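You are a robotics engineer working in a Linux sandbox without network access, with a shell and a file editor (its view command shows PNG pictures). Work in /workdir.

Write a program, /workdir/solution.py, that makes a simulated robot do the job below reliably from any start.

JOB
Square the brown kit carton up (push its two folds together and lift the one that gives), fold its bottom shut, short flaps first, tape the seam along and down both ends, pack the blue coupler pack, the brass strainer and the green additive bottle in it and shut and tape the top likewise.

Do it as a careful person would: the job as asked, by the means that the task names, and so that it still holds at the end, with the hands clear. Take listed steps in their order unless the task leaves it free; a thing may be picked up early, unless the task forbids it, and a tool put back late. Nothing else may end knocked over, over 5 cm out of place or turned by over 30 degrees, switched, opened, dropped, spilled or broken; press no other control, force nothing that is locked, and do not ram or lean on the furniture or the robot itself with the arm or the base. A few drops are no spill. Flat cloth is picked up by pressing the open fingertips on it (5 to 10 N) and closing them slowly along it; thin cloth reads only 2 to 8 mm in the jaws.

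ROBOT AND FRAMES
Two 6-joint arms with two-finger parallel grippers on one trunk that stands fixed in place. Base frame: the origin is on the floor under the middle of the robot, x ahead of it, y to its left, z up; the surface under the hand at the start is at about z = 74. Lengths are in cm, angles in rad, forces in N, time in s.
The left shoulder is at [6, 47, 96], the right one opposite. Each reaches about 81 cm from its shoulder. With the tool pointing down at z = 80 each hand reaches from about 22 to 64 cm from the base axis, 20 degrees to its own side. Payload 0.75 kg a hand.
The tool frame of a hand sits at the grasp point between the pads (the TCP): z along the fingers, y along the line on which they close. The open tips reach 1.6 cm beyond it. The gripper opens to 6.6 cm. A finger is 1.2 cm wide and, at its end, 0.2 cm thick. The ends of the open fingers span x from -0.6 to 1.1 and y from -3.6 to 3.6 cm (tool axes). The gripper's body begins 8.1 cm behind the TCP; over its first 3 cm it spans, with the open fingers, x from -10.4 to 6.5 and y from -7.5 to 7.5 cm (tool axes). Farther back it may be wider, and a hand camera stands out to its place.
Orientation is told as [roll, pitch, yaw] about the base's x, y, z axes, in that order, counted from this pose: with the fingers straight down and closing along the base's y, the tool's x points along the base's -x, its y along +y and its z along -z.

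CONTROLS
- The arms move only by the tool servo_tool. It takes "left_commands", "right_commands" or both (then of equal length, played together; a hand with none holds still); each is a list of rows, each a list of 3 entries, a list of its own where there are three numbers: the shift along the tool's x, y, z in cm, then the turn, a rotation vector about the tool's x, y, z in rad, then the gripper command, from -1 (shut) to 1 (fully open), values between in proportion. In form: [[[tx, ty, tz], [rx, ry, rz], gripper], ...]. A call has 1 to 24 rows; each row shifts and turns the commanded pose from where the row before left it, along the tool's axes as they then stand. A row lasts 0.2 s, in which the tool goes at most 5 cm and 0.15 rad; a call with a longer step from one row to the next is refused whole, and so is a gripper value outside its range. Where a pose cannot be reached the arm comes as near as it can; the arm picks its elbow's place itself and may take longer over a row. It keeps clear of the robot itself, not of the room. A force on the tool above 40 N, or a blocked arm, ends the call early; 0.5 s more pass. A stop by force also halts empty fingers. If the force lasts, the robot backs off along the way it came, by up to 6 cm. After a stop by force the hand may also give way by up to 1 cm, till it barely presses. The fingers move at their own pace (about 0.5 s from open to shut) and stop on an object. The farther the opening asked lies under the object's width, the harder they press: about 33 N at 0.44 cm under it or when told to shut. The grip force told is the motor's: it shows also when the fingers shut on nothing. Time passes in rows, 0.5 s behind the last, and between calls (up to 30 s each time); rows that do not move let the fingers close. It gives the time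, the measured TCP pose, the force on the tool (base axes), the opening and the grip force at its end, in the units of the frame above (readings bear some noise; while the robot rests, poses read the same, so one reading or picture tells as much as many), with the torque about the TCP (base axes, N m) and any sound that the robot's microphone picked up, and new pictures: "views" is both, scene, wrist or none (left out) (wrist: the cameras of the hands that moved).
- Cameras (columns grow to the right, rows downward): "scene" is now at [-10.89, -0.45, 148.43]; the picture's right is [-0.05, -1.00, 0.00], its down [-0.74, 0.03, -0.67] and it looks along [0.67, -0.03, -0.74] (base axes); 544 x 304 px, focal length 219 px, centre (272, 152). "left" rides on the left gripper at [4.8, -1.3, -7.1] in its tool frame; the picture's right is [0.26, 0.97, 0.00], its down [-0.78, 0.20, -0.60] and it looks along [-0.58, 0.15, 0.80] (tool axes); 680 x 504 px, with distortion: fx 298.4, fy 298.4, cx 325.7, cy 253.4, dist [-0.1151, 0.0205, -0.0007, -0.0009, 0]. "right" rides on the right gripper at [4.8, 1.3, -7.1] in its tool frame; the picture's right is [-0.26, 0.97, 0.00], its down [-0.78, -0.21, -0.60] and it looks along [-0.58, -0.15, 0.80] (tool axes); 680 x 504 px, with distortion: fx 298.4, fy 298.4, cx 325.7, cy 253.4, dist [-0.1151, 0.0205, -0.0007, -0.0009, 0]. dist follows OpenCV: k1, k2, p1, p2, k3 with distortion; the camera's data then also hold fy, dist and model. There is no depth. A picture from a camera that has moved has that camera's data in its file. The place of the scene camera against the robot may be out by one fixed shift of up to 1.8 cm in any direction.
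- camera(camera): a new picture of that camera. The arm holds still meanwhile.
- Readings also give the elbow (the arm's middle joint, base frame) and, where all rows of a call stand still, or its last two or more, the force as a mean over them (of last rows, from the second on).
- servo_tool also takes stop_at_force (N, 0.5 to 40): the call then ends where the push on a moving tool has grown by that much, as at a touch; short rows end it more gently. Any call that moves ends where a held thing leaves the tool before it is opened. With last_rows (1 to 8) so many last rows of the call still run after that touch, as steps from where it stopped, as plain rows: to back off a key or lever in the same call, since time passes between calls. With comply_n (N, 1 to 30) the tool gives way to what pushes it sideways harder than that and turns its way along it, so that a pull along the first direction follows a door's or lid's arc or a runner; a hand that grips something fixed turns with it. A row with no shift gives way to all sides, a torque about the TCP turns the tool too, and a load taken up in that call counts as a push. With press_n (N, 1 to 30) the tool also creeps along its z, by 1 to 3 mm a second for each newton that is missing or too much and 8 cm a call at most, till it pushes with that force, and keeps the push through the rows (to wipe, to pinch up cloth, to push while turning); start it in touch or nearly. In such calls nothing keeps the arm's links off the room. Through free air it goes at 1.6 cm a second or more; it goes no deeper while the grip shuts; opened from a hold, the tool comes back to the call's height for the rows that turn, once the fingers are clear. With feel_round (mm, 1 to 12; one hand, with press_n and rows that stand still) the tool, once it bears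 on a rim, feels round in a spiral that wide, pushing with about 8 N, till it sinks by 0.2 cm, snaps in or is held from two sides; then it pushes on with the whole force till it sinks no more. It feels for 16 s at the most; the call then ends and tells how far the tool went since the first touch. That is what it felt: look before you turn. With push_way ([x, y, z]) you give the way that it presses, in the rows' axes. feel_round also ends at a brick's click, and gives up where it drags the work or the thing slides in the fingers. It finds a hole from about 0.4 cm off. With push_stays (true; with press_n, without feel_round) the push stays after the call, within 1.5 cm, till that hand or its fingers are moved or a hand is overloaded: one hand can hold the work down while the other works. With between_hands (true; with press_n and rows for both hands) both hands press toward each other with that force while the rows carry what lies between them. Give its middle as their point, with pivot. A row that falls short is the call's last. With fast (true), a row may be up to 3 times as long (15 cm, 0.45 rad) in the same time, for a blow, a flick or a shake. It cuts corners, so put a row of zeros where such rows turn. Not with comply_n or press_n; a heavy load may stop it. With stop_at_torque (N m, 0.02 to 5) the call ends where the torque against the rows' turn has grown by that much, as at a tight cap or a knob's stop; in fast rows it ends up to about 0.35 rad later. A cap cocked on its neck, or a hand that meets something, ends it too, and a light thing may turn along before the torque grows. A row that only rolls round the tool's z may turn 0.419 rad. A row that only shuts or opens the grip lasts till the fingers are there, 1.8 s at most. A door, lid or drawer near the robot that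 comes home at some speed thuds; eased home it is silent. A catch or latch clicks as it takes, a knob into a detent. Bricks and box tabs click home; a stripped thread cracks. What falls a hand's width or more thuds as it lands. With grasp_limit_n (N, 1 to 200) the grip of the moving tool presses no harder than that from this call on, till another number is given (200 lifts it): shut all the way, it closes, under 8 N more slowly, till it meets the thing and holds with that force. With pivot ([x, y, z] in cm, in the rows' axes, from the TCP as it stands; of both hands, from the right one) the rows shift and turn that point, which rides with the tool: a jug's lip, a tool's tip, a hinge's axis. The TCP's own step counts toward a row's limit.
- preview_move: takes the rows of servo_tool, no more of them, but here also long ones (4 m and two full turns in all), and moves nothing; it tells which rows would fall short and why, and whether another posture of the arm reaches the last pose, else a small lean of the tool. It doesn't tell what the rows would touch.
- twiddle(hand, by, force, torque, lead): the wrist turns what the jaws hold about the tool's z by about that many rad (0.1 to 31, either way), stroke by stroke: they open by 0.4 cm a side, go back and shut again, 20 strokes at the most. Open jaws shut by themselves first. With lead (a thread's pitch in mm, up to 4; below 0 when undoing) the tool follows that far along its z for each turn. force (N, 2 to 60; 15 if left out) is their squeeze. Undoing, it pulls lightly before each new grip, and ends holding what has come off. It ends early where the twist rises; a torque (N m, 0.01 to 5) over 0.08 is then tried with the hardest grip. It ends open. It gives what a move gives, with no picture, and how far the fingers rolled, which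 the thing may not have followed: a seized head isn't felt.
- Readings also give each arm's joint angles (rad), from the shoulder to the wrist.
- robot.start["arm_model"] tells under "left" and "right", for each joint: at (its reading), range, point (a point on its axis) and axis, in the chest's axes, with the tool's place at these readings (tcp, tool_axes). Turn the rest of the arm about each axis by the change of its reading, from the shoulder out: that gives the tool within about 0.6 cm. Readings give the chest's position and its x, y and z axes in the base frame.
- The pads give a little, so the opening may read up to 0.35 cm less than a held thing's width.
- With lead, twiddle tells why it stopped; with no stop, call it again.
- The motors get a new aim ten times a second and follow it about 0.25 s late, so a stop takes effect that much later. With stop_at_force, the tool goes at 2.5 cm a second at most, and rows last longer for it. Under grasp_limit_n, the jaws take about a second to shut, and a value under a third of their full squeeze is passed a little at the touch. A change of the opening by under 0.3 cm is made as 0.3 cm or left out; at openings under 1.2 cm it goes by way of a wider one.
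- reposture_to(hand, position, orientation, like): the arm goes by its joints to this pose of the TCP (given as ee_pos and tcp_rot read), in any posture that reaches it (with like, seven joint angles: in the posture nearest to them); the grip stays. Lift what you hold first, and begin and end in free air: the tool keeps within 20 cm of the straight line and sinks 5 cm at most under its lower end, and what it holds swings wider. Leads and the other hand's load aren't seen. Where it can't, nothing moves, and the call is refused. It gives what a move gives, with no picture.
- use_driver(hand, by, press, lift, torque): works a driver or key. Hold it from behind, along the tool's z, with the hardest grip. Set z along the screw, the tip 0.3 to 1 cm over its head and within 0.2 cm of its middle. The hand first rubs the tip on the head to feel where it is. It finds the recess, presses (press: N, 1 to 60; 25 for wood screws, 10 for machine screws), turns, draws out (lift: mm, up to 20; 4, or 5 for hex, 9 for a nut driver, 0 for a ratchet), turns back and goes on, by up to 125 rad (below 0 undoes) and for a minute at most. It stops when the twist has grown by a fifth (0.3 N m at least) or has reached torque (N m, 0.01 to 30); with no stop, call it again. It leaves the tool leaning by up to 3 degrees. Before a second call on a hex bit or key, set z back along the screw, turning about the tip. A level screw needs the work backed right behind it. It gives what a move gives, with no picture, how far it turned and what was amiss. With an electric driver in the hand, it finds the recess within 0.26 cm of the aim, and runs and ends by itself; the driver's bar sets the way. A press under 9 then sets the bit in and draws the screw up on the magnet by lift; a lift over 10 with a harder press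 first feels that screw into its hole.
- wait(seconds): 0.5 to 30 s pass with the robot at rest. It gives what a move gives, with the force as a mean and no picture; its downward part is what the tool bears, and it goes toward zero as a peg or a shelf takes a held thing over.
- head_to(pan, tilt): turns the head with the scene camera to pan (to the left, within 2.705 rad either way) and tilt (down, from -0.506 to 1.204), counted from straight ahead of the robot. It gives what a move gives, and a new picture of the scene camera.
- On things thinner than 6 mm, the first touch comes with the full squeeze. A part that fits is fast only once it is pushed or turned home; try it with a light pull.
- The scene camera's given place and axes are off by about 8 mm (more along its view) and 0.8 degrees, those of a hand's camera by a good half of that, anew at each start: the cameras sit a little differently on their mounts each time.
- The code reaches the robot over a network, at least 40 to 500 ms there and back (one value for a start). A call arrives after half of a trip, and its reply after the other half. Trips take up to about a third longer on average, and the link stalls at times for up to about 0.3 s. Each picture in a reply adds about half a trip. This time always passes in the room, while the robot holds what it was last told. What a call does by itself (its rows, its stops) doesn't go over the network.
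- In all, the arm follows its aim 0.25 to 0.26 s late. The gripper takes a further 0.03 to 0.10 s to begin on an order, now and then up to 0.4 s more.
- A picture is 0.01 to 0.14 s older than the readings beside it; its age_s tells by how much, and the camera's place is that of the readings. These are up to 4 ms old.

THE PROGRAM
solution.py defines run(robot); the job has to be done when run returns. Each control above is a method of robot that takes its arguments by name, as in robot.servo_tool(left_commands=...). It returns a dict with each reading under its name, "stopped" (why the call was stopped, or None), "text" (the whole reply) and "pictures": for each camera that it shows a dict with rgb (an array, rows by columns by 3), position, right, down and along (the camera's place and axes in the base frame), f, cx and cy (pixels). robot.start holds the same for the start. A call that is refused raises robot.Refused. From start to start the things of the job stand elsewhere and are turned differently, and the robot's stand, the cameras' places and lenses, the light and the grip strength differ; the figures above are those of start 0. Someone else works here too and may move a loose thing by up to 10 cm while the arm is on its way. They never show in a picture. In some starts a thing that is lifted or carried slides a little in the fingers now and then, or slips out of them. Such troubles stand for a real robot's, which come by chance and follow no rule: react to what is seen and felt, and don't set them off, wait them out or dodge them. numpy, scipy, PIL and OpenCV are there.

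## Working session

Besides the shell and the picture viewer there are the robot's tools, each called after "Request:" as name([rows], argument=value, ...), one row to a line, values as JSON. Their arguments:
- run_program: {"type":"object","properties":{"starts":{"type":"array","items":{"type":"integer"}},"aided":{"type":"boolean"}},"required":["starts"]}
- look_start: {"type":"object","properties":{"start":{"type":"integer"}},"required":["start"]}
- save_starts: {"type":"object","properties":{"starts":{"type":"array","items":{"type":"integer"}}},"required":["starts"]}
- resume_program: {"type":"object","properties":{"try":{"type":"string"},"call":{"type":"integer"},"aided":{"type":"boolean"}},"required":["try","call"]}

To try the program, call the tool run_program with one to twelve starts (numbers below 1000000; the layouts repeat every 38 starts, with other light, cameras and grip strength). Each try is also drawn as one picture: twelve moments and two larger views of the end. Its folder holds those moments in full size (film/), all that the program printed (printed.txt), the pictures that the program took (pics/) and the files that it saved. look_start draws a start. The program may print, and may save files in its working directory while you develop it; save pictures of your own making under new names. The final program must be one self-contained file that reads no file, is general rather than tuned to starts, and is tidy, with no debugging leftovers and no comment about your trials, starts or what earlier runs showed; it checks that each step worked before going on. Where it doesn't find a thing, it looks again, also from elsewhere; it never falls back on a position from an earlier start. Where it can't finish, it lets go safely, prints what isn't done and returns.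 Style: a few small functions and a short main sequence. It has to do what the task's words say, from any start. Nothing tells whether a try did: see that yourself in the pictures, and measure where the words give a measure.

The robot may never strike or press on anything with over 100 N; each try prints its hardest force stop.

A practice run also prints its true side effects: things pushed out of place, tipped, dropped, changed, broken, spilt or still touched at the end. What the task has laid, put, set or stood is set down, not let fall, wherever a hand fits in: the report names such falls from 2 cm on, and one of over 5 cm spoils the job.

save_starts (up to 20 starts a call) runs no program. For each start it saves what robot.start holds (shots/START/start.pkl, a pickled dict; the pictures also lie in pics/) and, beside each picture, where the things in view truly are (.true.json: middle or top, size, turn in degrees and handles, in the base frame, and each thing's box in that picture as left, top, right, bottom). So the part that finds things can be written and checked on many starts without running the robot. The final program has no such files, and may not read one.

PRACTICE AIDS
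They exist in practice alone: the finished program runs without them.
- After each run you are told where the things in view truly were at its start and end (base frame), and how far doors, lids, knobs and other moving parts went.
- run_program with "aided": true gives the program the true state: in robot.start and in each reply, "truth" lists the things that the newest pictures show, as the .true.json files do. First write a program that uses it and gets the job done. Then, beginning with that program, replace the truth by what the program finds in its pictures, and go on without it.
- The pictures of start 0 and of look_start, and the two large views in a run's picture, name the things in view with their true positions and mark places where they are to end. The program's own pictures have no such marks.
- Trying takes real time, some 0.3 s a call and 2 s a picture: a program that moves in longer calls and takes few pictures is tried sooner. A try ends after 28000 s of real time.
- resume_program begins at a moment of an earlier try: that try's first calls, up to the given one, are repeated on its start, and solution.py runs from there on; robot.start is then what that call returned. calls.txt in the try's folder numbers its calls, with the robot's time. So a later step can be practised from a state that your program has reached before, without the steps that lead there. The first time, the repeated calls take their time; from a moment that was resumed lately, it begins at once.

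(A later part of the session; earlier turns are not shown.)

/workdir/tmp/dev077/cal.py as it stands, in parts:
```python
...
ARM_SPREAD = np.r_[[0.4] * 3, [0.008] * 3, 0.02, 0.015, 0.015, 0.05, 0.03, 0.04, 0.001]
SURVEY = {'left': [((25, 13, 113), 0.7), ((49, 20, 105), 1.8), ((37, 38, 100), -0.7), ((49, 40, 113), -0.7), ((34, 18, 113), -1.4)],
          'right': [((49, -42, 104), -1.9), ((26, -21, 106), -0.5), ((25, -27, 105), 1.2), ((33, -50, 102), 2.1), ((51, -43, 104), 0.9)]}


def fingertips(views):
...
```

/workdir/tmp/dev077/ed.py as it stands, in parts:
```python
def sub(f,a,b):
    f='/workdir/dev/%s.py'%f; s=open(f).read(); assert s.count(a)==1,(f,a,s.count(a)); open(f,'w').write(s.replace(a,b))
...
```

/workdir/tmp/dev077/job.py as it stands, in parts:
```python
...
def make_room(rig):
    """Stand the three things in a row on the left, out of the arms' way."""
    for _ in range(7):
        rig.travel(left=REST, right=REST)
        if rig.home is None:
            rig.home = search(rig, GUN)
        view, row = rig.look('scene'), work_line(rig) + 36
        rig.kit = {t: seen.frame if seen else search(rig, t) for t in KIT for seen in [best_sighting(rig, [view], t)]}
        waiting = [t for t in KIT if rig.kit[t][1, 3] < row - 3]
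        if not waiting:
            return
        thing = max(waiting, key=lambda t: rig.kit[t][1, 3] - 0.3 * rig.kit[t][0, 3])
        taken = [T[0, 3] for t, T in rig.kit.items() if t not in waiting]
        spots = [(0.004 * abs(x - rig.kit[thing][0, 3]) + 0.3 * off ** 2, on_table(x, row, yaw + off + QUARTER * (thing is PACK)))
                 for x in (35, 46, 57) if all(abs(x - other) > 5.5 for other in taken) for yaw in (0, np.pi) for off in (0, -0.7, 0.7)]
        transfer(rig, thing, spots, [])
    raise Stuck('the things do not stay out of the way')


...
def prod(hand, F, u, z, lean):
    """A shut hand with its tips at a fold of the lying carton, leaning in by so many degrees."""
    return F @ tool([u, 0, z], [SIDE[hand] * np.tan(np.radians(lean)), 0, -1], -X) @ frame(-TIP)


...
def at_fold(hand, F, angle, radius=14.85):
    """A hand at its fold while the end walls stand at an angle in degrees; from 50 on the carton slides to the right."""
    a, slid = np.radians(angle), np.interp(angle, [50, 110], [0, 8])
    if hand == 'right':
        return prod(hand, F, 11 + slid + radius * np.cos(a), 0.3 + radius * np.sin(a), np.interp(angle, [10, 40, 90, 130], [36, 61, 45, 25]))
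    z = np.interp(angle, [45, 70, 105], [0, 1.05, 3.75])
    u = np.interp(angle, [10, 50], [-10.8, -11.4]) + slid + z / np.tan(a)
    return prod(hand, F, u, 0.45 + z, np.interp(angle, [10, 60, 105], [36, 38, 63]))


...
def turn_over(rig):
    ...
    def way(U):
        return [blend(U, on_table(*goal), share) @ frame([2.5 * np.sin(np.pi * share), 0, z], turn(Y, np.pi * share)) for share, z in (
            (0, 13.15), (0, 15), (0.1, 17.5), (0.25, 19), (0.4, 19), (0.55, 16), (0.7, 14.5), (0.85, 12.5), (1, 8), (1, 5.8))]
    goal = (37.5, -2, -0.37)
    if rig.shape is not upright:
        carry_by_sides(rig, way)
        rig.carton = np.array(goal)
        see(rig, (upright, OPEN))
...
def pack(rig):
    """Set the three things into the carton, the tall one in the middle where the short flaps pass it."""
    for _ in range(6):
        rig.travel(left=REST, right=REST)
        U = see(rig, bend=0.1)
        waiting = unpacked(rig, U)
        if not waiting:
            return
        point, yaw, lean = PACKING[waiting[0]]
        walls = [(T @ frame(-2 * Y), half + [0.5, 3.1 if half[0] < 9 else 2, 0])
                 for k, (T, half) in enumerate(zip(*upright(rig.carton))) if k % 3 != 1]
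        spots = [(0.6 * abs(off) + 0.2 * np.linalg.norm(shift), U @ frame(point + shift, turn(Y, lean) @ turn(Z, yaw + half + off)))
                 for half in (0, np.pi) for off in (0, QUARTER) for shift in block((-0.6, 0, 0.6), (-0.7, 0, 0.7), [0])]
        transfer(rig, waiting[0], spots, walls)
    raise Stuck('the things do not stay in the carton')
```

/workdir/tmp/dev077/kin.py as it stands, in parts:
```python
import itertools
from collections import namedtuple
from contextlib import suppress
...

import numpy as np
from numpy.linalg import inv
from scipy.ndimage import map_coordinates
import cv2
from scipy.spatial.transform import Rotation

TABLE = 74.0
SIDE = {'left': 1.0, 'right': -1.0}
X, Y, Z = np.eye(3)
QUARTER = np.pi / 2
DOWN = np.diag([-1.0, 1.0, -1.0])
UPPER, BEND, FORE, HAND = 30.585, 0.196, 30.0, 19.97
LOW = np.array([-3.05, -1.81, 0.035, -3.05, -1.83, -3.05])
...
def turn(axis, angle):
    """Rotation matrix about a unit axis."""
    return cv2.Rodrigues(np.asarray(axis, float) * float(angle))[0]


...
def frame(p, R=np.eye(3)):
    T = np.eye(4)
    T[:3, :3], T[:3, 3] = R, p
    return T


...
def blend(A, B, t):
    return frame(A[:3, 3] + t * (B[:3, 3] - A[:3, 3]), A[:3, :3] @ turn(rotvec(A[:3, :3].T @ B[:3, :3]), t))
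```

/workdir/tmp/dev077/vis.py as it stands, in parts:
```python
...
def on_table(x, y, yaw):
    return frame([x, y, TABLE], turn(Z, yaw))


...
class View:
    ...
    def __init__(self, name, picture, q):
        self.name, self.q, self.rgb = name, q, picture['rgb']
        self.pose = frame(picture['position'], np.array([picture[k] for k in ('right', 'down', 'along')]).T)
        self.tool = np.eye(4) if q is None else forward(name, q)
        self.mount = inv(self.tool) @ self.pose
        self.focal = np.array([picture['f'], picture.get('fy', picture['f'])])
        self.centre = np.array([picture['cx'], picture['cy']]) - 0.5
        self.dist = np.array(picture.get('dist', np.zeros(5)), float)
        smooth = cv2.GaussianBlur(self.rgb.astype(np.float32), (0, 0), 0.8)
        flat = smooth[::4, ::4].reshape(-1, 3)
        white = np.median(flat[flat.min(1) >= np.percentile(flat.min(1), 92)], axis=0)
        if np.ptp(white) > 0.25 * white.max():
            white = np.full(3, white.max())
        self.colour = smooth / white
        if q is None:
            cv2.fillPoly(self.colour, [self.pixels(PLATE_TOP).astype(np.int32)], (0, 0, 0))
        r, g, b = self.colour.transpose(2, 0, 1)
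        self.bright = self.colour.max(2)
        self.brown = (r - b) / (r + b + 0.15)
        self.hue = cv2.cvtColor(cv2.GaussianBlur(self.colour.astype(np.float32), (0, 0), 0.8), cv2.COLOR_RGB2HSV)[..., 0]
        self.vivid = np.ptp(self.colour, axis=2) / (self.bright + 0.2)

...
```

```bash
cd /workdir; ./final; python3 - <<'E'
import ast,re,collections
s=open('solution.py').read(); t=ast.parse(s)
names=collections.Counter(re.findall(r'[A-Za-z_]\w*',s))
for n in ast.walk(t):
    if isinstance(n,(ast.FunctionDef,ast.ClassDef)) and names[n.name]<2: print('unused',n.name)
    if isinstance(n,ast.Name) and isinstance(n.ctx,ast.Store) and names[n.id]<2: print('unused var',n.id,n.lineno)
for f in ast.walk(t):
    if isinstance(f,ast.FunctionDef):
        st={n.id for n in ast.walk(f) if isinstance(n,ast.Name) and isinstance(n.ctx,ast.Store)}|{a.arg for a in f.args.args}
        ld={n.id for n in ast.walk(f) if isinstance(n,ast.Name) and isinstance(n.ctx,ast.Load)}
        if st-ld-{'_','self'}: print(f.name,st-ld-{'_','self'})
print(sorted(((f.end_lineno-f.lineno+1,f.name) for f in ast.walk(t) if isinstance(f,ast.FunctionDef)),reverse=True)[:12])
print([(i+1,len(l)) for i,l in enumerate(s.split('\n')) if len(l)>130])
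print(sum(len(l)>120 for l in s.split('\n')))
E
python3 -m pyflakes solution.py 2>&1 | head -5; cat dev/ed.py
```

```text
 1624 10479 77224 solution.py
__init__ {'g'}
[(32, 'adjust'), (30, 'transfer'), (28, 'fold_long'), (26, 'fold_short'), (24, 'hover'), (21, 'stand_up'), (21, 'outline'), (21, '__init__'), (20, 'take_gun'), (20, 'let_go'), (19, 'lay'), (19, 'calibrate')]
[(703, 132), (704, 137), (1032, 135), (1098, 141), (1258, 135), (1312, 132)]
35
python3.13: No module named pyflakes
def sub(f,a,b):
    f='/workdir/dev/%s.py'%f; s=open(f).read(); assert s.count(a)==1,(f,a,s.count(a)); open(f,'w').write(s.replace(a,b))
def fn(f,name,new):
    """replace a top-level function or a method"""
    import re
    f='/workdir/dev/%s.py'%f; s=open(f).read()
    m=re.search(r'^( *)def %s\(.*\n(?:\1 +.*\n|\n(?=\1 +))*'%name,s,re.M); assert m,name
    open(f,'w').write(s[:m.start()]+new.strip('\n')+'\n'+s[m.end():] if new else s[:m.start()]+s[m.end():].lstrip('\n'))
```

```bash
cd /workdir; python3 - <<'E'
exec(open('dev/ed.py').read())
sub('kin','''import itertools
from collections''','''"""Square up a flat carton, shut and tape its bottom, pack three things in it, and shut and tape its top.

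Lengths are in cm, angles in rad unless said otherwise, forces in N; frames are 4 x 4 matrices in the base frame.
"""
import itertools
from collections''')
sub('kin','''import numpy as np
from numpy.linalg import inv
from scipy.ndimage import map_coordinates
import cv2
from scipy.spatial.transform import Rotation

''','''import cv2
import numpy as np
from numpy.linalg import inv
from scipy.ndimage import map_coordinates
from scipy.spatial.transform import Rotation

# ---------------------------------------------------------------- frames and arms

''')
sub('vis',"r, g, b = self.colour.transpose(2, 0, 1)","red, _, blue = self.colour.transpose(2, 0, 1)")
sub('vis',"(r - b) / (r + b + 0.15)","(red - blue) / (red + blue + 0.15)")
sub('cal','''SURVEY = {'left': [((25, 13, 113), 0.7), ((49, 20, 105), 1.8), ((37, 38, 100), -0.7), ((49, 40, 113), -0.7), ((34, 18, 113), -1.4)],
          'right': [((49, -42, 104), -1.9), ((26, -21, 106), -0.5), ((25, -27, 105), 1.2), ((33, -50, 102), 2.1), ((51, -43, 104), 0.9)]}''',
'''SURVEY = {'left': [((25, 13, 113), 0.7), ((49, 20, 105), 1.8), ((37, 38, 100), -0.7),
                   ((49, 40, 113), -0.7), ((34, 18, 113), -1.4)],
          'right': [((49, -42, 104), -1.9), ((26, -21, 106), -0.5), ((25, -27, 105), 1.2),
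                    ((33, -50, 102), 2.1), ((51, -43, 104), 0.9)]}''')
sub('job','''                 for x in (35, 46, 57) if all(abs(x - other) > 5.5 for other in taken) for yaw in (0, np.pi) for off in (0, -0.7, 0.7)]''',
'''                 for x in (35, 46, 57) if all(abs(x - other) > 5.5 for other in taken)
                 for yaw in (0, np.pi) for off in (0, -0.7, 0.7)]''')
sub('job','''        return prod(hand, F, 11 + slid + radius * np.cos(a), 0.3 + radius * np.sin(a), np.interp(angle, [10, 40, 90, 130], [36, 61, 45, 25]))''',
'''        lean = np.interp(angle, [10, 40, 90, 130], [36, 61, 45, 25])
        return prod(hand, F, 11 + slid + radius * np.cos(a), 0.3 + radius * np.sin(a), lean)''')
sub('job','''        return [blend(U, on_table(*goal), share) @ frame([2.5 * np.sin(np.pi * share), 0, z], turn(Y, np.pi * share)) for share, z in (
            (0, 13.15), (0, 15), (0.1, 17.5), (0.25, 19), (0.4, 19), (0.55, 16), (0.7, 14.5), (0.85, 12.5), (1, 8), (1, 5.8))]
    goal = (37.5, -2, -0.37)
''','''        return [blend(U, on_table(*goal), share) @ frame([2.5 * np.sin(np.pi * share), 0, z], turn(Y, np.pi * share))
                for share, z in zip(shares, heights)]
    goal = (37.5, -2, -0.37)
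    shares = (0, 0, 0.1, 0.25, 0.4, 0.55, 0.7, 0.85, 1, 1)
    heights = (13.15, 15, 17.5, 19, 19, 16, 14.5, 12.5, 8, 5.8)
''')
sub('job','''        spots = [(0.6 * abs(off) + 0.2 * np.linalg.norm(shift), U @ frame(point + shift, turn(Y, lean) @ turn(Z, yaw + half + off)))
''','''        spots = [(0.6 * abs(off) + 0.2 * np.linalg.norm(shift),
                  U @ frame(point + shift, turn(Y, lean) @ turn(Z, yaw + half + off)))
''')
E
./final; python3 -c "print([(s,s%38) for s in range(200,240)])"
```

```text
 1637 10537 77674 solution.py
[(200, 10), (201, 11), (202, 12), (203, 13), (204, 14), (205, 15), (206, 16), (207, 17), (208, 18), (209, 19), (210, 20), (211, 21), (212, 22), (213, 23), (214, 24), (215, 25), (216, 26), (217, 27), (218, 28), (219, 29), (220, 30), (221, 31), (222, 32), (223, 33), (224, 34), (225, 35), (226, 36), (227, 37), (228, 0), (229, 1), (230, 2), (231, 3), (232, 4), (233, 5), (234, 6), (235, 7), (236, 8), (237, 9), (238, 10), (239, 11)]
```

Request:
run_program(starts=[202,203,205,206,207,209,210,211,212,213,214,215])

```text
start 202: the program ran to its end; ended at 1022 s after 503 calls; force stops 0; side effects: none; picture: runs/078_start202/film.png
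truly, at the start (base frame, cm): brown kit carton middle [42.0, -21.1, 74.2], turned -107.0 degrees; blue coupler pack middle [53.9, 2.1, 75.7], turned 137.0 degrees; brown kit carton inside top [37.3, -19.6, 81.8], turned -107.0 degrees; brass strainer middle [43.9, -1.2, 75.2], turned 12.0 degrees; green additive bottle middle [36.3, 5.1, 77.9], turned -37.0 degrees; brown kit carton back wall middle [37.7, -35.4, 75.1], turned to 178.0 degrees (shut 90.0, open 0.0); brown kit carton back top flap middle [46.7, -38.1, 75.1], turned to 0.0 degrees (shut 90.0, open 0.0); brown kit carton back bottom flap middle [28.7, -32.7, 75.1], turned to 0.0 degrees (shut 90.0, open 0.0); brown kit carton front top flap middle [51.0, -23.8, 74.2], turned to 0.0 degrees (shut 90.0, open 0.0); brown kit carton left wall middle [43.0, -17.7, 74.8], turned to 2.0 degrees (shut 90.0, open 0.0); brown kit carton left top flap middle [51.7, -20.3, 74.8], turned to 0.0 degrees (shut 90.0, open 0.0); brown kit carton front bottom flap middle [33.0, -18.4, 74.2], turned to 0.0 degrees (shut 90.0, open 0.0); brown kit carton left bottom flap middle [34.4, -15.1, 74.8], turned to 0.0 degrees (shut 90.0, open 0.0); red tape gun middle [46.4, -58.8, 76.9], turned 5.0 degrees; leaflet middle [72.1, -26.0, 87.3], turned -89.0 degrees
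truly, at the end (base frame, cm): brown kit carton middle [34.0, -12.7, 79.7], turned 151.0 degrees; blue coupler pack middle [40.7, -9.3, 76.4], turned 61.0 degrees; brown kit carton inside top [37.7, -5.9, 74.8], turned 151.0 degrees; brass strainer middle [32.7, -6.6, 75.8], turned -30.0 degrees; green additive bottle middle [37.8, -1.6, 78.3], turned 60.0 degrees; red tape gun middle [47.9, -59.4, 76.9], turned 6.0 degrees; brown kit carton front top flap middle [35.8, -9.3, 85.3], turned to 90.4 degrees (shut 90.0, open 0.0); brown kit carton left top flap middle [43.8, -9.5, 84.4], turned to 97.5 degrees (shut 90.0, open 0.0); brown kit carton left wall middle [47.2, -11.1, 79.7], turned to 87.4 degrees (shut 90.0, open 0.0); leaflet middle [72.1, -26.0, 87.3], turned -89.0 degrees
truly, parts that move: brown kit carton back wall turns from 90 (shut) to 0 (open) degrees: 178 at the start, 45 to 178 on the way, 92.6 at the end; brown kit carton back top flap turns from 90 (shut) to 0 (open) degrees: 0 at the start, -97.1 to 90.4 on the way, 90.3 at the end; brown kit carton back bottom flap turns from 90 (shut) to 0 (open) degrees: 0 at the start, 0 to 90.6 on the way, 90 at the end; brown kit carton front top flap turns from 90 (shut) to 0 (open) degrees: 0 at the start, -97.5 to 90.5 on the way, 90.4 at the end; brown kit carton left wall turns from 90 (shut) to 0 (open) degrees: 2 at the start, 2 to 135 on the way, 87.4 at the end; brown kit carton left top flap turns from 90 (shut) to 0 (open) degrees: 0 at the start, 0 to 164.1 on the way, 97.5 at the end; brown kit carton front bottom flap turns from 90 (shut) to 0 (open) degrees: 0 at the start, 0 to 90.7 on the way, 90 at the end; brown kit carton left bottom flap turns from 90 (shut) to 0 (open) degrees: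 0 at the start, 0 to 167 on the way, 89.7 at the end
Trouble: the blue coupler pack slipped out of the hand.
Trouble: the blue coupler pack slipped out of the hand.
The carton is packed and taped.

start 203: the program ran to its end; ended at 801 s after 384 calls; force stops 0; side effects: none; picture: runs/078_start203/film.png
truly, at the start (base frame, cm): brown kit carton middle [45.0, -17.5, 74.2], turned -90.0 degrees; blue coupler pack middle [51.5, 1.6, 75.7], turned -94.0 degrees; brown kit carton inside top [40.0, -17.5, 81.8], turned -90.0 degrees; brass strainer middle [36.9, 3.1, 75.2], turned -90.0 degrees; green additive bottle middle [61.1, 6.7, 77.9], turned -62.0 degrees; brown kit carton back bottom flap middle [35.6, -32.5, 75.1], turned to 0.0 degrees (shut 90.0, open 0.0); brown kit carton front bottom flap middle [35.6, -17.5, 74.2], turned to 0.0 degrees (shut 90.0, open 0.0); brown kit carton back wall middle [45.0, -32.5, 75.1], turned to 178.0 degrees (shut 90.0, open 0.0); brown kit carton left bottom flap middle [36.0, -14.0, 74.8], turned to 0.0 degrees (shut 90.0, open 0.0); brown kit carton left wall middle [45.0, -14.0, 74.8], turned to 2.0 degrees (shut 90.0, open 0.0); brown kit carton back top flap middle [54.4, -32.5, 75.1], turned to 0.0 degrees (shut 90.0, open 0.0); brown kit carton front top flap middle [54.4, -17.5, 74.2], turned to 0.0 degrees (shut 90.0, open 0.0); brown kit carton left top flap middle [54.0, -14.0, 74.8], turned to 0.0 degrees (shut 90.0, open 0.0); red tape gun middle [46.4, -58.8, 76.9], turned 5.0 degrees
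truly, at the end (base frame, cm): brown kit carton middle [34.2, -12.4, 79.7], turned 152.0 degrees; green additive bottle middle [38.1, -2.0, 78.3], turned -27.0 degrees; brown kit carton front top flap middle [35.6, -9.9, 87.9], turned to 47.6 degrees (shut 90.0, open 0.0); brown kit carton left top flap middle [44.0, -9.1, 84.4], turned to 97.8 degrees (shut 90.0, open 0.0); brown kit carton left wall middle [47.4, -10.7, 79.7], turned to 87.4 degrees (shut 90.0, open 0.0); red tape gun middle [72.1, -40.6, 76.9], turned 94.0 degrees
truly, parts that move: brown kit carton back bottom flap turns from 90 (shut) to 0 (open) degrees: 0 at the start, 0 to 90.4 on the way, 90.1 at the end; brown kit carton front bottom flap turns from 90 (shut) to 0 (open) degrees: 0 at the start, 0 to 90.4 on the way, 90.1 at the end; brown kit carton back wall turns from 90 (shut) to 0 (open) degrees: 178 at the start, 45 to 178 on the way, 92.6 at the end; brown kit carton left bottom flap turns from 90 (shut) to 0 (open) degrees: 0 at the start, 0 to 158.9 on the way, 89.8 at the end; brown kit carton left wall turns from 90 (shut) to 0 (open) degrees: 2 at the start, 2 to 135 on the way, 87.4 at the end; brown kit carton back top flap turns from 90 (shut) to 0 (open) degrees: 0 at the start, -97.8 to 90.1 on the way, 48.8 at the end; brown kit carton front top flap turns from 90 (shut) to 0 (open) degrees: 0 at the start, -101.6 to 90.5 on the way, 47.6 at the end; brown kit carton left top flap turns from 90 (shut) to 0 (open) degrees: 0 at the start, -0.1 to 164.9 on the way, 97.8 at the end
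Trouble: an arm was stopped on its way.
Trouble: the tape gun is not to be seen.
Trouble: the tape gun is not to be seen.
Trouble: the tape gun is not to be seen.
Not done: shutting and taping its top.

start 205: the program ran to its end; ended at 841 s after 404 calls; force stops 0; side effects: none; picture: runs/078_start205/film.png
truly, at the start (base frame, cm): blue coupler pack middle [48.9, 5.8, 75.7], turned -127.0 degrees; brown kit carton inside top [46.0, -17.7, 81.8], turned -94.0 degrees; brass strainer middle [36.8, 7.6, 75.2], turned -141.0 degrees; green additive bottle middle [32.9, -5.2, 77.9], turned -38.0 degrees; brown kit carton back bottom flap middle [40.6, -32.3, 75.1], turned to 0.0 degrees (shut 90.0, open 0.0); brown kit carton back wall middle [50.0, -32.9, 75.1], turned to 178.0 degrees (shut 90.0, open 0.0); brown kit carton front bottom flap middle [41.6, -17.4, 74.2], turned to 0.0 degrees (shut 90.0, open 0.0); brown kit carton left bottom flap middle [42.3, -13.9, 74.8], turned to 0.0 degrees (shut 90.0, open 0.0); brown kit carton left wall middle [51.2, -14.5, 74.8], turned to 2.0 degrees (shut 90.0, open 0.0); brown kit carton back top flap middle [59.3, -33.6, 75.1], turned to 0.0 degrees (shut 90.0, open 0.0); brown kit carton front top flap middle [60.4, -18.6, 74.2], turned to 0.0 degrees (shut 90.0, open 0.0); brown kit carton left top flap middle [60.2, -15.1, 74.8], turned to 0.0 degrees (shut 90.0, open 0.0); red tape gun middle [46.4, -63.8, 76.9], turned 5.0 degrees
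truly, at the end (base frame, cm): brown kit carton middle [34.5, -12.4, 79.7], turned 153.0 degrees; blue coupler pack middle [41.2, -8.5, 76.4], turned -116.0 degrees; brown kit carton inside top [38.0, -5.5, 74.8], turned 153.0 degrees; brass strainer middle [32.7, -6.7, 75.8], turned 155.0 degrees; green additive bottle middle [37.7, -2.6, 78.2], turned 63.0 degrees; red tape gun middle [47.8, -65.0, 76.9], turned 6.0 degrees; brown kit carton front top flap middle [36.2, -9.0, 85.3], turned to 90.3 degrees (shut 90.0, open 0.0); brown kit carton left top flap middle [44.2, -8.9, 84.7], turned to 93.0 degrees (shut 90.0, open 0.0); brown kit carton left wall middle [47.6, -10.5, 79.7], turned to 87.4 degrees (shut 90.0, open 0.0)
truly, parts that move: brown kit carton back bottom flap turns from 90 (shut) to 0 (open) degrees: 0 at the start, 0 to 90.5 on the way, 90 at the end; brown kit carton back wall turns from 90 (shut) to 0 (open) degrees: 178 at the start, 45 to 178 on the way, 92.6 at the end; brown kit carton front bottom flap turns from 90 (shut) to 0 (open) degrees: 0 at the start, 0 to 90.4 on the way, 90 at the end; brown kit carton left bottom flap turns from 90 (shut) to 0 (open) degrees: 0 at the start, 0 to 163.9 on the way, 89.7 at the end; brown kit carton left wall turns from 90 (shut) to 0 (open) degrees: 2 at the start, 2 to 135 on the way, 87.4 at the end; brown kit carton back top flap turns from 90 (shut) to 0 (open) degrees: 0 at the start, -96.2 to 90.3 on the way, 90.2 at the end; brown kit carton front top flap turns from 90 (shut) to 0 (open) degrees: 0 at the start, -101.7 to 90.4 on the way, 90.3 at the end; brown kit carton left top flap turns from 90 (shut) to 0 (open) degrees: 0 at the start, 0 to 155.5 on the way, 93 at the end
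The carton is packed and taped.

start 206: the program ran to its end; ended at 530 s after 280 calls; force stops 0; side effects: none; picture: runs/078_start206/film.png
truly, at the start (base frame, cm): brown kit carton middle [50.2, -11.0, 74.2], turned -88.0 degrees; blue coupler pack middle [35.2, 5.9, 75.7], turned -16.0 degrees; brown kit carton inside top [45.3, -11.2, 81.8], turned -88.0 degrees; brass strainer middle [51.6, 32.6, 75.2], turned -65.0 degrees; green additive bottle middle [57.0, 24.3, 77.9], turned -177.0 degrees; brown kit carton front bottom flap middle [40.8, -11.3, 74.2], turned to 0.0 degrees (shut 90.0, open 0.0); brown kit carton left bottom flap middle [41.1, -7.8, 74.8], turned to 0.0 degrees (shut 90.0, open 0.0); brown kit carton back bottom flap middle [41.4, -26.3, 75.1], turned to 0.0 degrees (shut 90.0, open 0.0); brown kit carton left wall middle [50.1, -7.5, 74.8], turned to 2.0 degrees (shut 90.0, open 0.0); brown kit carton back wall middle [50.7, -26.0, 75.1], turned to 178.0 degrees (shut 90.0, open 0.0); brown kit carton front top flap middle [59.6, -10.7, 74.2], turned to 0.0 degrees (shut 90.0, open 0.0); brown kit carton left top flap middle [59.1, -7.2, 74.8], turned to 0.0 degrees (shut 90.0, open 0.0); brown kit carton back top flap middle [60.1, -25.6, 75.1], turned to 0.0 degrees (shut 90.0, open 0.0); red tape gun middle [46.4, -43.8, 76.9], turned 5.0 degrees
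truly, at the end (base frame, cm): brown kit carton middle [33.9, 0.2, 74.2], turned -57.0 degrees; blue coupler pack middle [34.1, 38.4, 75.7], turned -87.0 degrees; brown kit carton inside top [29.7, -2.5, 81.8], turned -57.0 degrees; brass strainer middle [56.3, 38.1, 75.2], turned 4.0 degrees; green additive bottle middle [45.2, 38.3, 77.9], turned -137.0 degrees; red tape gun middle [46.4, -43.8, 76.9], turned 5.0 degrees; brown kit carton right bottom flap middle [36.4, -20.3, 74.4], turned to -0.0 degrees (shut 90.0, open 0.0); brown kit carton back bottom flap middle [34.1, -17.5, 75.1], turned to 0.0 degrees (shut 90.0, open 0.0); brown kit carton right wall middle [43.9, -15.4, 74.4], turned to 2.0 degrees (shut 90.0, open 0.0); brown kit carton back wall middle [42.0, -12.4, 75.1], turned to 178.0 degrees (shut 90.0, open 0.0)
truly, parts that move: brown kit carton front bottom flap turns from 90 (shut) to 0 (open) degrees: 0 at the start, 0 to 0 on the way, 0 at the end; brown kit carton left bottom flap turns from 90 (shut) to 0 (open) degrees: 0 at the start, 0 to 0 on the way, 0 at the end; brown kit carton back bottom flap turns from 90 (shut) to 0 (open) degrees: 0 at the start, 0 to 0 on the way, 0 at the end; brown kit carton left wall turns from 90 (shut) to 0 (open) degrees: 2 at the start, 2 to 2 on the way, 2 at the end; brown kit carton back wall turns from 90 (shut) to 0 (open) degrees: 178 at the start, 178 to 178 on the way, 178 at the end; brown kit carton front top flap turns from 90 (shut) to 0 (open) degrees: 0 at the start, 0 to 0 on the way, 0 at the end; brown kit carton left top flap turns from 90 (shut) to 0 (open) degrees: 0 at the start, 0 to 0 on the way, 0 at the end; brown kit carton back top flap turns from 90 (shut) to 0 (open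) degrees: 0 at the start, 0 to 0 on the way, 0 at the end
Trouble: the flat carton does not slide into place.
Trouble: the flat carton does not slide into place.
Trouble: the flat carton does not slide into place.
Trouble: the flat carton does not slide into place.
Not done: squaring it up, standing it bottom up, shutting and taping its bottom, turning it over, spreading its top flaps, packing the three things, shutting and taping its top.

start 207: the program ran to its end; ended at 1041 s after 432 calls; force stops 0; side effects: none; picture: runs/078_start207/film.png
truly, at the start (base frame, cm): brown kit carton middle [50.9, -18.9, 74.2], turned -68.0 degrees; blue coupler pack middle [49.8, 19.0, 75.7], turned 82.0 degrees; brown kit carton inside top [46.3, -20.8, 81.8], turned -68.0 degrees; brass strainer middle [44.6, 0.1, 75.2], turned -58.0 degrees; green additive bottle middle [32.7, -7.4, 77.9], turned -50.0 degrees; brown kit carton back bottom flap middle [47.8, -36.3, 75.1], turned to 0.0 degrees (shut 90.0, open 0.0); brown kit carton back wall middle [56.5, -32.8, 75.1], turned to 178.0 degrees (shut 90.0, open 0.0); brown kit carton left bottom flap middle [41.2, -19.0, 74.8], turned to 0.0 degrees (shut 90.0, open 0.0); brown kit carton left wall middle [49.6, -15.6, 74.8], turned to 2.0 degrees (shut 90.0, open 0.0); brown kit carton front bottom flap middle [42.2, -22.4, 74.2], turned to 0.0 degrees (shut 90.0, open 0.0); red tape gun middle [46.4, -63.8, 76.9], turned 5.0 degrees; brown kit carton left top flap middle [57.9, -12.3, 74.8], turned to 0.0 degrees (shut 90.0, open 0.0); brown kit carton back top flap middle [65.2, -29.3, 75.1], turned to 0.0 degrees (shut 90.0, open 0.0); brown kit carton front top flap middle [59.6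, -15.4, 74.2], turned to 0.0 degrees (shut 90.0, open 0.0)
truly, at the end (base frame, cm): brown kit carton middle [36.6, -12.9, 79.7], turned 159.0 degrees; blue coupler pack middle [43.4, -7.9, 76.4], turned 69.0 degrees; brown kit carton inside top [39.4, -5.8, 74.8], turned 159.0 degrees; brass strainer middle [35.1, -7.4, 75.8], turned -24.0 degrees; green additive bottle middle [39.2, -2.5, 78.2], turned 76.0 degrees; red tape gun middle [47.3, -64.7, 76.9], turned 6.0 degrees; brown kit carton front top flap middle [38.0, -9.4, 85.3], turned to 90.4 degrees (shut 90.0, open 0.0); brown kit carton left top flap middle [46.1, -8.5, 84.7], turned to 93.4 degrees (shut 90.0, open 0.0); brown kit carton left wall middle [49.7, -9.8, 79.7], turned to 88.5 degrees (shut 90.0, open 0.0)
truly, parts that move: brown kit carton back bottom flap turns from 90 (shut) to 0 (open) degrees: 0 at the start, 0 to 90.4 on the way, 90 at the end; brown kit carton back wall turns from 90 (shut) to 0 (open) degrees: 178 at the start, 45 to 178 on the way, 91.5 at the end; brown kit carton left bottom flap turns from 90 (shut) to 0 (open) degrees: 0 at the start, 0 to 167.1 on the way, 89.7 at the end; brown kit carton left wall turns from 90 (shut) to 0 (open) degrees: 2 at the start, 2 to 135 on the way, 88.5 at the end; brown kit carton front bottom flap turns from 90 (shut) to 0 (open) degrees: 0 at the start, 0 to 90.5 on the way, 90 at the end; brown kit carton left top flap turns from 90 (shut) to 0 (open) degrees: 0 at the start, 0 to 152.9 on the way, 93.4 at the end; brown kit carton back top flap turns from 90 (shut) to 0 (open) degrees: 0 at the start, -96.5 to 90.5 on the way, 90.5 at the end; brown kit carton front top flap turns from 90 (shut) to 0 (open) degrees: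 0 at the start, -91.5 to 90.5 on the way, 90.4 at the end
Trouble: the roller is caught.
The carton is packed and taped.

start 209: the program ran to its end; ended at 822 s after 379 calls; force stops 0; side effects: none; picture: runs/078_start209/film.png
truly, at the start (base frame, cm): brown kit carton middle [40.0, -7.5, 74.2], turned -90.0 degrees; blue coupler pack middle [53.9, 27.3, 75.7], turned -37.0 degrees; brown kit carton inside top [35.0, -7.5, 81.8], turned -90.0 degrees; brass strainer middle [57.4, 8.2, 75.2], turned 121.0 degrees; green additive bottle middle [30.4, 18.5, 77.9], turned 127.0 degrees; brown kit carton left bottom flap middle [31.0, -4.0, 74.8], turned to 0.0 degrees (shut 90.0, open 0.0); brown kit carton front bottom flap middle [30.6, -7.5, 74.2], turned to 0.0 degrees (shut 90.0, open 0.0); brown kit carton left wall middle [40.0, -4.0, 74.8], turned to 2.0 degrees (shut 90.0, open 0.0); brown kit carton back bottom flap middle [30.6, -22.5, 75.1], turned to 0.0 degrees (shut 90.0, open 0.0); brown kit carton back wall middle [40.0, -22.5, 75.1], turned to 178.0 degrees (shut 90.0, open 0.0); brown kit carton left top flap middle [49.0, -4.0, 74.8], turned to 0.0 degrees (shut 90.0, open 0.0); brown kit carton front top flap middle [49.4, -7.5, 74.2], turned to 0.0 degrees (shut 90.0, open 0.0); brown kit carton back top flap middle [49.4, -22.5, 75.1], turned to 0.0 degrees (shut 90.0, open 0.0)
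truly, at the end (base frame, cm): brown kit carton middle [33.9, -12.2, 79.7], turned 151.0 degrees; blue coupler pack middle [41.3, -7.5, 76.4], turned -117.0 degrees; brown kit carton inside top [37.6, -5.4, 74.8], turned 151.0 degrees; brass strainer middle [33.4, -6.0, 75.8], turned -31.0 degrees; green additive bottle middle [37.6, -0.9, 78.3], turned -118.0 degrees; red tape gun middle [42.1, -48.9, 76.9], turned 5.0 degrees; brown kit carton front top flap middle [35.7, -8.8, 85.3], turned to 90.6 degrees (shut 90.0, open 0.0); brown kit carton left top flap middle [43.8, -9.0, 84.0], turned to 103.3 degrees (shut 90.0, open 0.0); brown kit carton left wall middle [47.1, -10.7, 79.7], turned to 87.4 degrees (shut 90.0, open 0.0)
truly, parts that move: brown kit carton left bottom flap turns from 90 (shut) to 0 (open) degrees: 0 at the start, 0 to 165.7 on the way, 89.7 at the end; brown kit carton front bottom flap turns from 90 (shut) to 0 (open) degrees: 0 at the start, 0 to 90.8 on the way, 90 at the end; brown kit carton left wall turns from 90 (shut) to 0 (open) degrees: 2 at the start, 2 to 135 on the way, 87.4 at the end; brown kit carton back bottom flap turns from 90 (shut) to 0 (open) degrees: 0 at the start, 0 to 90.8 on the way, 90 at the end; brown kit carton back wall turns from 90 (shut) to 0 (open) degrees: 178 at the start, 45 to 178 on the way, 92.6 at the end; brown kit carton left top flap turns from 90 (shut) to 0 (open) degrees: 0 at the start, 0 to 172 on the way, 103.3 at the end; brown kit carton front top flap turns from 90 (shut) to 0 (open) degrees: 0 at the start, -99.2 to 90.7 on the way, 90.6 at the end; brown kit carton back top flap turns from 90 (shut) to 0 (open) degrees: 0 at the start, -98.1 to 90.6 on the way, 90.6 at the end
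The carton is packed and taped.

start 210: the program ran to its end; ended at 916 s after 436 calls; force stops 0; side effects: none; picture: runs/078_start210/film.png
truly, at the start (base frame, cm): brown kit carton middle [43.4, -15.8, 74.2], turned -105.0 degrees; blue coupler pack middle [28.0, 8.9, 75.7], turned 168.0 degrees; brown kit carton inside top [38.6, -14.5, 81.8], turned -105.0 degrees; brass strainer middle [50.9, 17.8, 75.2], turned 53.0 degrees; green additive bottle middle [42.9, 10.2, 77.9], turned -120.0 degrees; brown kit carton left bottom flap middle [35.6, -10.1, 74.8], turned to 0.0 degrees (shut 90.0, open 0.0); brown kit carton front bottom flap middle [34.3, -13.4, 74.2], turned to 0.0 degrees (shut 90.0, open 0.0); brown kit carton left wall middle [44.3, -12.4, 74.8], turned to 2.0 degrees (shut 90.0, open 0.0); brown kit carton back bottom flap middle [30.4, -27.8, 75.1], turned to 0.0 degrees (shut 90.0, open 0.0); brown kit carton back wall middle [39.4, -30.3, 75.1], turned to 178.0 degrees (shut 90.0, open 0.0); brown kit carton back top flap middle [48.5, -32.8, 75.1], turned to 0.0 degrees (shut 90.0, open 0.0); brown kit carton left top flap middle [53.0, -14.8, 74.8], turned to 0.0 degrees (shut 90.0, open 0.0); brown kit carton front top flap middle [52.4, -18.3, 74.2], turned to 0.0 degrees (shut 90.0, open 0.0); leaflet middle [72.0, -26.5, 87.3], turned -79.0 degrees
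truly, at the end (base frame, cm): brown kit carton middle [35.1, -12.7, 79.7], turned 153.0 degrees; blue coupler pack middle [42.2, -8.1, 76.4], turned 64.0 degrees; brown kit carton inside top [38.6, -5.8, 74.8], turned 153.0 degrees; brass strainer middle [33.5, -5.8, 75.8], turned -25.0 degrees; green additive bottle middle [38.8, -1.7, 78.2], turned -118.0 degrees; red tape gun middle [42.8, -58.7, 76.9], turned 7.0 degrees; brown kit carton front top flap middle [36.8, -9.3, 85.3], turned to 90.4 degrees (shut 90.0, open 0.0); brown kit carton left top flap middle [44.8, -9.2, 84.4], turned to 97.4 degrees (shut 90.0, open 0.0); brown kit carton left wall middle [48.3, -10.8, 79.7], turned to 87.5 degrees (shut 90.0, open 0.0); leaflet middle [72.1, -26.5, 87.3], turned -79.0 degrees
truly, parts that move: brown kit carton left bottom flap turns from 90 (shut) to 0 (open) degrees: 0 at the start, -0.5 to 166.5 on the way, 89.7 at the end; brown kit carton front bottom flap turns from 90 (shut) to 0 (open) degrees: 0 at the start, 0 to 90.5 on the way, 90 at the end; brown kit carton left wall turns from 90 (shut) to 0 (open) degrees: 2 at the start, 2 to 135 on the way, 87.5 at the end; brown kit carton back bottom flap turns from 90 (shut) to 0 (open) degrees: 0 at the start, 0 to 90.4 on the way, 90 at the end; brown kit carton back wall turns from 90 (shut) to 0 (open) degrees: 178 at the start, 45 to 178 on the way, 92.5 at the end; brown kit carton back top flap turns from 90 (shut) to 0 (open) degrees: 0 at the start, -93.5 to 90.6 on the way, 90.6 at the end; brown kit carton left top flap turns from 90 (shut) to 0 (open) degrees: 0 at the start, 0 to 172 on the way, 97.4 at the end; brown kit carton front top flap turns from 90 (shut) to 0 (open) degrees: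 0 at the start, -100.2 to 90.5 on the way, 90.4 at the end
Trouble: the fold does not give.
The carton is packed and taped.

start 211: the program ran to its end; ended at 474 s after 269 calls; force stops 0; side effects: none; picture: runs/078_start211/film.png
truly, at the start (base frame, cm): brown kit carton middle [42.6, -8.0, 74.2], turned -64.0 degrees; blue coupler pack middle [39.4, 13.5, 75.7], turned 79.0 degrees; brown kit carton inside top [38.1, -10.1, 81.8], turned -64.0 degrees; brass strainer middle [42.6, 29.2, 75.2], turned 144.0 degrees; green additive bottle middle [47.3, 16.2, 77.9], turned 73.0 degrees; brown kit carton back bottom flap middle [40.6, -25.5, 75.1], turned to 0.0 degrees (shut 90.0, open 0.0); brown kit carton front bottom flap middle [34.1, -12.0, 74.2], turned to 0.0 degrees (shut 90.0, open 0.0); brown kit carton left bottom flap middle [33.0, -8.7, 74.8], turned to 0.0 degrees (shut 90.0, open 0.0); brown kit carton back wall middle [49.0, -21.5, 75.1], turned to 178.0 degrees (shut 90.0, open 0.0); brown kit carton left wall middle [41.1, -4.8, 74.8], turned to 2.0 degrees (shut 90.0, open 0.0); brown kit carton back top flap middle [57.5, -17.4, 75.1], turned to 0.0 degrees (shut 90.0, open 0.0); brown kit carton front top flap middle [51.1, -3.9, 74.2], turned to 0.0 degrees (shut 90.0, open 0.0); brown kit carton left top flap middle [49.2, -0.9, 74.8], turned to 0.0 degrees (shut 90.0, open 0.0); red tape gun middle [41.4, -48.8, 76.9], turned 5.0 degrees; leaflet middle [73.5, -12.2, 87.3], turned -73.0 degrees
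truly, at the end (base frame, cm): brown kit carton middle [34.0, -2.0, 74.2], turned -53.0 degrees; blue coupler pack middle [34.5, 36.1, 75.7], turned 90.0 degrees; brown kit carton inside top [30.0, -4.9, 81.8], turned -53.0 degrees; brass strainer middle [45.6, 36.3, 75.2], turned -179.0 degrees; green additive bottle middle [56.8, 36.8, 77.9], turned -3.0 degrees; red tape gun middle [41.4, -48.8, 76.9], turned 5.0 degrees; brown kit carton right bottom flap middle [37.8, -22.2, 74.4], turned to 0.0 degrees (shut 90.0, open 0.0); brown kit carton back bottom flap middle [35.3, -19.6, 75.1], turned to 0.0 degrees (shut 90.0, open 0.0); brown kit carton right wall middle [45.0, -16.9, 74.4], turned to 2.0 degrees (shut 90.0, open 0.0); brown kit carton back wall middle [42.9, -14.0, 75.1], turned to 178.0 degrees (shut 90.0, open 0.0)
truly, parts that move: brown kit carton back bottom flap turns from 90 (shut) to 0 (open) degrees: 0 at the start, 0 to 0 on the way, 0 at the end; brown kit carton front bottom flap turns from 90 (shut) to 0 (open) degrees: 0 at the start, 0 to 0 on the way, 0 at the end; brown kit carton left bottom flap turns from 90 (shut) to 0 (open) degrees: 0 at the start, 0 to 0 on the way, 0 at the end; brown kit carton back wall turns from 90 (shut) to 0 (open) degrees: 178 at the start, 178 to 178 on the way, 178 at the end; brown kit carton left wall turns from 90 (shut) to 0 (open) degrees: 2 at the start, 2 to 2 on the way, 2 at the end; brown kit carton back top flap turns from 90 (shut) to 0 (open) degrees: 0 at the start, 0 to 0 on the way, 0 at the end; brown kit carton front top flap turns from 90 (shut) to 0 (open) degrees: 0 at the start, 0 to 0 on the way, 0 at the end; brown kit carton left top flap turns from 90 (shut) to 0 (open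) degrees: 0 at the start, 0 to 0 on the way, 0 at the end
Trouble: the flat carton does not slide into place.
Trouble: the flat carton does not slide into place.
Trouble: the flat carton does not slide into place.
Trouble: the flat carton does not slide into place.
Not done: squaring it up, standing it bottom up, shutting and taping its bottom, turning it over, spreading its top flaps, packing the three things, shutting and taping its top.

start 212: the program ran to its end; ended at 876 s after 425 calls; force stops 0; side effects: none; picture: runs/078_start212/film.png
truly, at the start (base frame, cm): brown kit carton middle [33.0, -0.5, 74.2], turned -83.0 degrees; blue coupler pack middle [57.0, 26.9, 75.7], turned -142.0 degrees; brown kit carton inside top [28.0, -1.0, 81.8], turned -83.0 degrees; brass strainer middle [35.5, 17.8, 75.2], turned 127.0 degrees; green additive bottle middle [49.9, 9.3, 77.9], turned 59.0 degrees; brown kit carton back wall middle [34.7, -15.3, 75.1], turned to 178.0 degrees (shut 90.0, open 0.0); brown kit carton back bottom flap middle [25.4, -16.4, 75.1], turned to 0.0 degrees (shut 90.0, open 0.0); brown kit carton back top flap middle [44.0, -14.3, 75.1], turned to 0.0 degrees (shut 90.0, open 0.0); brown kit carton left wall middle [32.6, 3.0, 74.8], turned to 2.0 degrees (shut 90.0, open 0.0); brown kit carton front bottom flap middle [23.6, -1.5, 74.2], turned to 0.0 degrees (shut 90.0, open 0.0); brown kit carton front top flap middle [42.3, 0.6, 74.2], turned to 0.0 degrees (shut 90.0, open 0.0); brown kit carton left bottom flap middle [23.6, 2.0, 74.8], turned to 0.0 degrees (shut 90.0, open 0.0); brown kit carton left top flap middle [41.5, 4.1, 74.8], turned to 0.0 degrees (shut 90.0, open 0.0); red tape gun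 middle [41.4, -43.8, 76.9], turned 5.0 degrees
truly, at the end (base frame, cm): brown kit carton middle [34.4, -12.6, 79.7], turned 152.0 degrees; blue coupler pack middle [41.1, -9.2, 76.4], turned -117.0 degrees; brown kit carton inside top [38.0, -5.8, 74.8], turned 152.0 degrees; brass strainer middle [32.8, -7.1, 75.8], turned 155.0 degrees; green additive bottle middle [37.5, -2.4, 78.2], turned 67.0 degrees; red tape gun middle [41.4, -44.1, 76.9], turned 8.0 degrees; brown kit carton front top flap middle [36.2, -9.2, 85.3], turned to 90.3 degrees (shut 90.0, open 0.0); brown kit carton left top flap middle [44.1, -9.2, 84.8], turned to 91.8 degrees (shut 90.0, open 0.0); brown kit carton left wall middle [47.6, -10.9, 79.7], turned to 87.4 degrees (shut 90.0, open 0.0)
truly, parts that move: brown kit carton back wall turns from 90 (shut) to 0 (open) degrees: 178 at the start, 45 to 178 on the way, 92.6 at the end; brown kit carton back bottom flap turns from 90 (shut) to 0 (open) degrees: 0 at the start, 0 to 90.4 on the way, 90 at the end; brown kit carton back top flap turns from 90 (shut) to 0 (open) degrees: 0 at the start, -91.9 to 90.5 on the way, 90.4 at the end; brown kit carton left wall turns from 90 (shut) to 0 (open) degrees: 2 at the start, 2 to 135 on the way, 87.4 at the end; brown kit carton front bottom flap turns from 90 (shut) to 0 (open) degrees: 0 at the start, 0 to 90.5 on the way, 90 at the end; brown kit carton front top flap turns from 90 (shut) to 0 (open) degrees: 0 at the start, -98.7 to 90.4 on the way, 90.3 at the end; brown kit carton left bottom flap turns from 90 (shut) to 0 (open) degrees: 0 at the start, 0 to 168 on the way, 89.7 at the end; brown kit carton left top flap turns from 90 (shut) to 0 (open) degrees: 0 at the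 start, 0 to 158.1 on the way, 91.8 at the end
Trouble: the tape was not cut.
The carton is packed and taped.

start 213: the program ran to its end; ended at 834 s after 367 calls; force stops 0; side effects: none; picture: runs/078_start213/film.png
truly, at the start (base frame, cm): brown kit carton middle [42.4, -7.5, 74.2], turned -67.0 degrees; blue coupler pack middle [51.9, 20.9, 75.7], turned -119.0 degrees; brown kit carton inside top [37.8, -9.4, 81.8], turned -67.0 degrees; brass strainer middle [65.2, 27.1, 75.2], turned 13.0 degrees; green additive bottle middle [30.1, 18.5, 77.9], turned 120.0 degrees; brown kit carton left bottom flap middle [32.8, -7.7, 74.8], turned to 0.0 degrees (shut 90.0, open 0.0); brown kit carton front bottom flap middle [33.7, -11.1, 74.2], turned to 0.0 degrees (shut 90.0, open 0.0); brown kit carton left wall middle [41.1, -4.2, 74.8], turned to 2.0 degrees (shut 90.0, open 0.0); brown kit carton back bottom flap middle [39.5, -24.9, 75.1], turned to 0.0 degrees (shut 90.0, open 0.0); brown kit carton left top flap middle [49.4, -0.8, 74.8], turned to 0.0 degrees (shut 90.0, open 0.0); brown kit carton back wall middle [48.2, -21.3, 75.1], turned to 178.0 degrees (shut 90.0, open 0.0); brown kit carton front top flap middle [51.1, -3.9, 74.2], turned to 0.0 degrees (shut 90.0, open 0.0)
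truly, at the end (base frame, cm): brown kit carton middle [34.1, -12.5, 79.7], turned 153.0 degrees; blue coupler pack middle [40.8, -8.9, 76.4], turned -117.0 degrees; brown kit carton inside top [37.7, -5.7, 74.8], turned 153.0 degrees; brass strainer middle [32.5, -6.9, 75.8], turned -26.0 degrees; green additive bottle middle [37.3, -2.1, 78.3], turned -118.0 degrees; red tape gun middle [47.5, -43.9, 76.9], turned 6.0 degrees; brown kit carton front top flap middle [35.9, -9.1, 85.3], turned to 90.4 degrees (shut 90.0, open 0.0); brown kit carton left top flap middle [43.9, -9.1, 84.4], turned to 97.6 degrees (shut 90.0, open 0.0); brown kit carton left wall middle [47.3, -10.7, 79.7], turned to 87.5 degrees (shut 90.0, open 0.0)
truly, parts that move: brown kit carton left bottom flap turns from 90 (shut) to 0 (open) degrees: 0 at the start, 0 to 161.2 on the way, 89.7 at the end; brown kit carton front bottom flap turns from 90 (shut) to 0 (open) degrees: 0 at the start, 0 to 90.5 on the way, 90 at the end; brown kit carton left wall turns from 90 (shut) to 0 (open) degrees: 2 at the start, 2 to 135 on the way, 87.5 at the end; brown kit carton back bottom flap turns from 90 (shut) to 0 (open) degrees: 0 at the start, 0 to 90.5 on the way, 90 at the end; brown kit carton left top flap turns from 90 (shut) to 0 (open) degrees: 0 at the start, 0 to 165.6 on the way, 97.6 at the end; brown kit carton back wall turns from 90 (shut) to 0 (open) degrees: 178 at the start, 45 to 178 on the way, 92.5 at the end; brown kit carton front top flap turns from 90 (shut) to 0 (open) degrees: 0 at the start, -99.6 to 90.5 on the way, 90.4 at the end; brown kit carton back top flap turns from 90 (shut) to 0 (open) degrees: 0 at the start, -93.7 to 90.5 on the way, 90.4 at the end
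The carton is packed and taped.

start 214: the program ran to its end; ended at 787 s after 374 calls; force stops 0; side effects: none; picture: runs/078_start214/film.png
truly, at the start (base frame, cm): brown kit carton middle [35.7, -12.0, 74.2], turned -84.0 degrees; blue coupler pack middle [56.3, 6.9, 75.7], turned -71.0 degrees; brown kit carton inside top [30.8, -12.6, 81.8], turned -84.0 degrees; brass strainer middle [32.6, 4.4, 75.2], turned 66.0 degrees; green additive bottle middle [45.4, 6.8, 77.9], turned 66.0 degrees; brown kit carton back wall middle [37.3, -26.9, 75.1], turned to 178.0 degrees (shut 90.0, open 0.0); brown kit carton back bottom flap middle [27.9, -27.9, 75.1], turned to 0.0 degrees (shut 90.0, open 0.0); brown kit carton back top flap middle [46.6, -26.0, 75.1], turned to 0.0 degrees (shut 90.0, open 0.0); brown kit carton left wall middle [35.3, -8.5, 74.8], turned to 2.0 degrees (shut 90.0, open 0.0); brown kit carton front bottom flap middle [26.4, -13.0, 74.2], turned to 0.0 degrees (shut 90.0, open 0.0); brown kit carton left bottom flap middle [26.4, -9.5, 74.8], turned to 0.0 degrees (shut 90.0, open 0.0); brown kit carton front top flap middle [45.0, -11.0, 74.2], turned to 0.0 degrees (shut 90.0, open 0.0); brown kit carton left top flap middle [44.3, -7.6, 74.8], turned to 0.0 degrees (shut 90.0, open 0.0)
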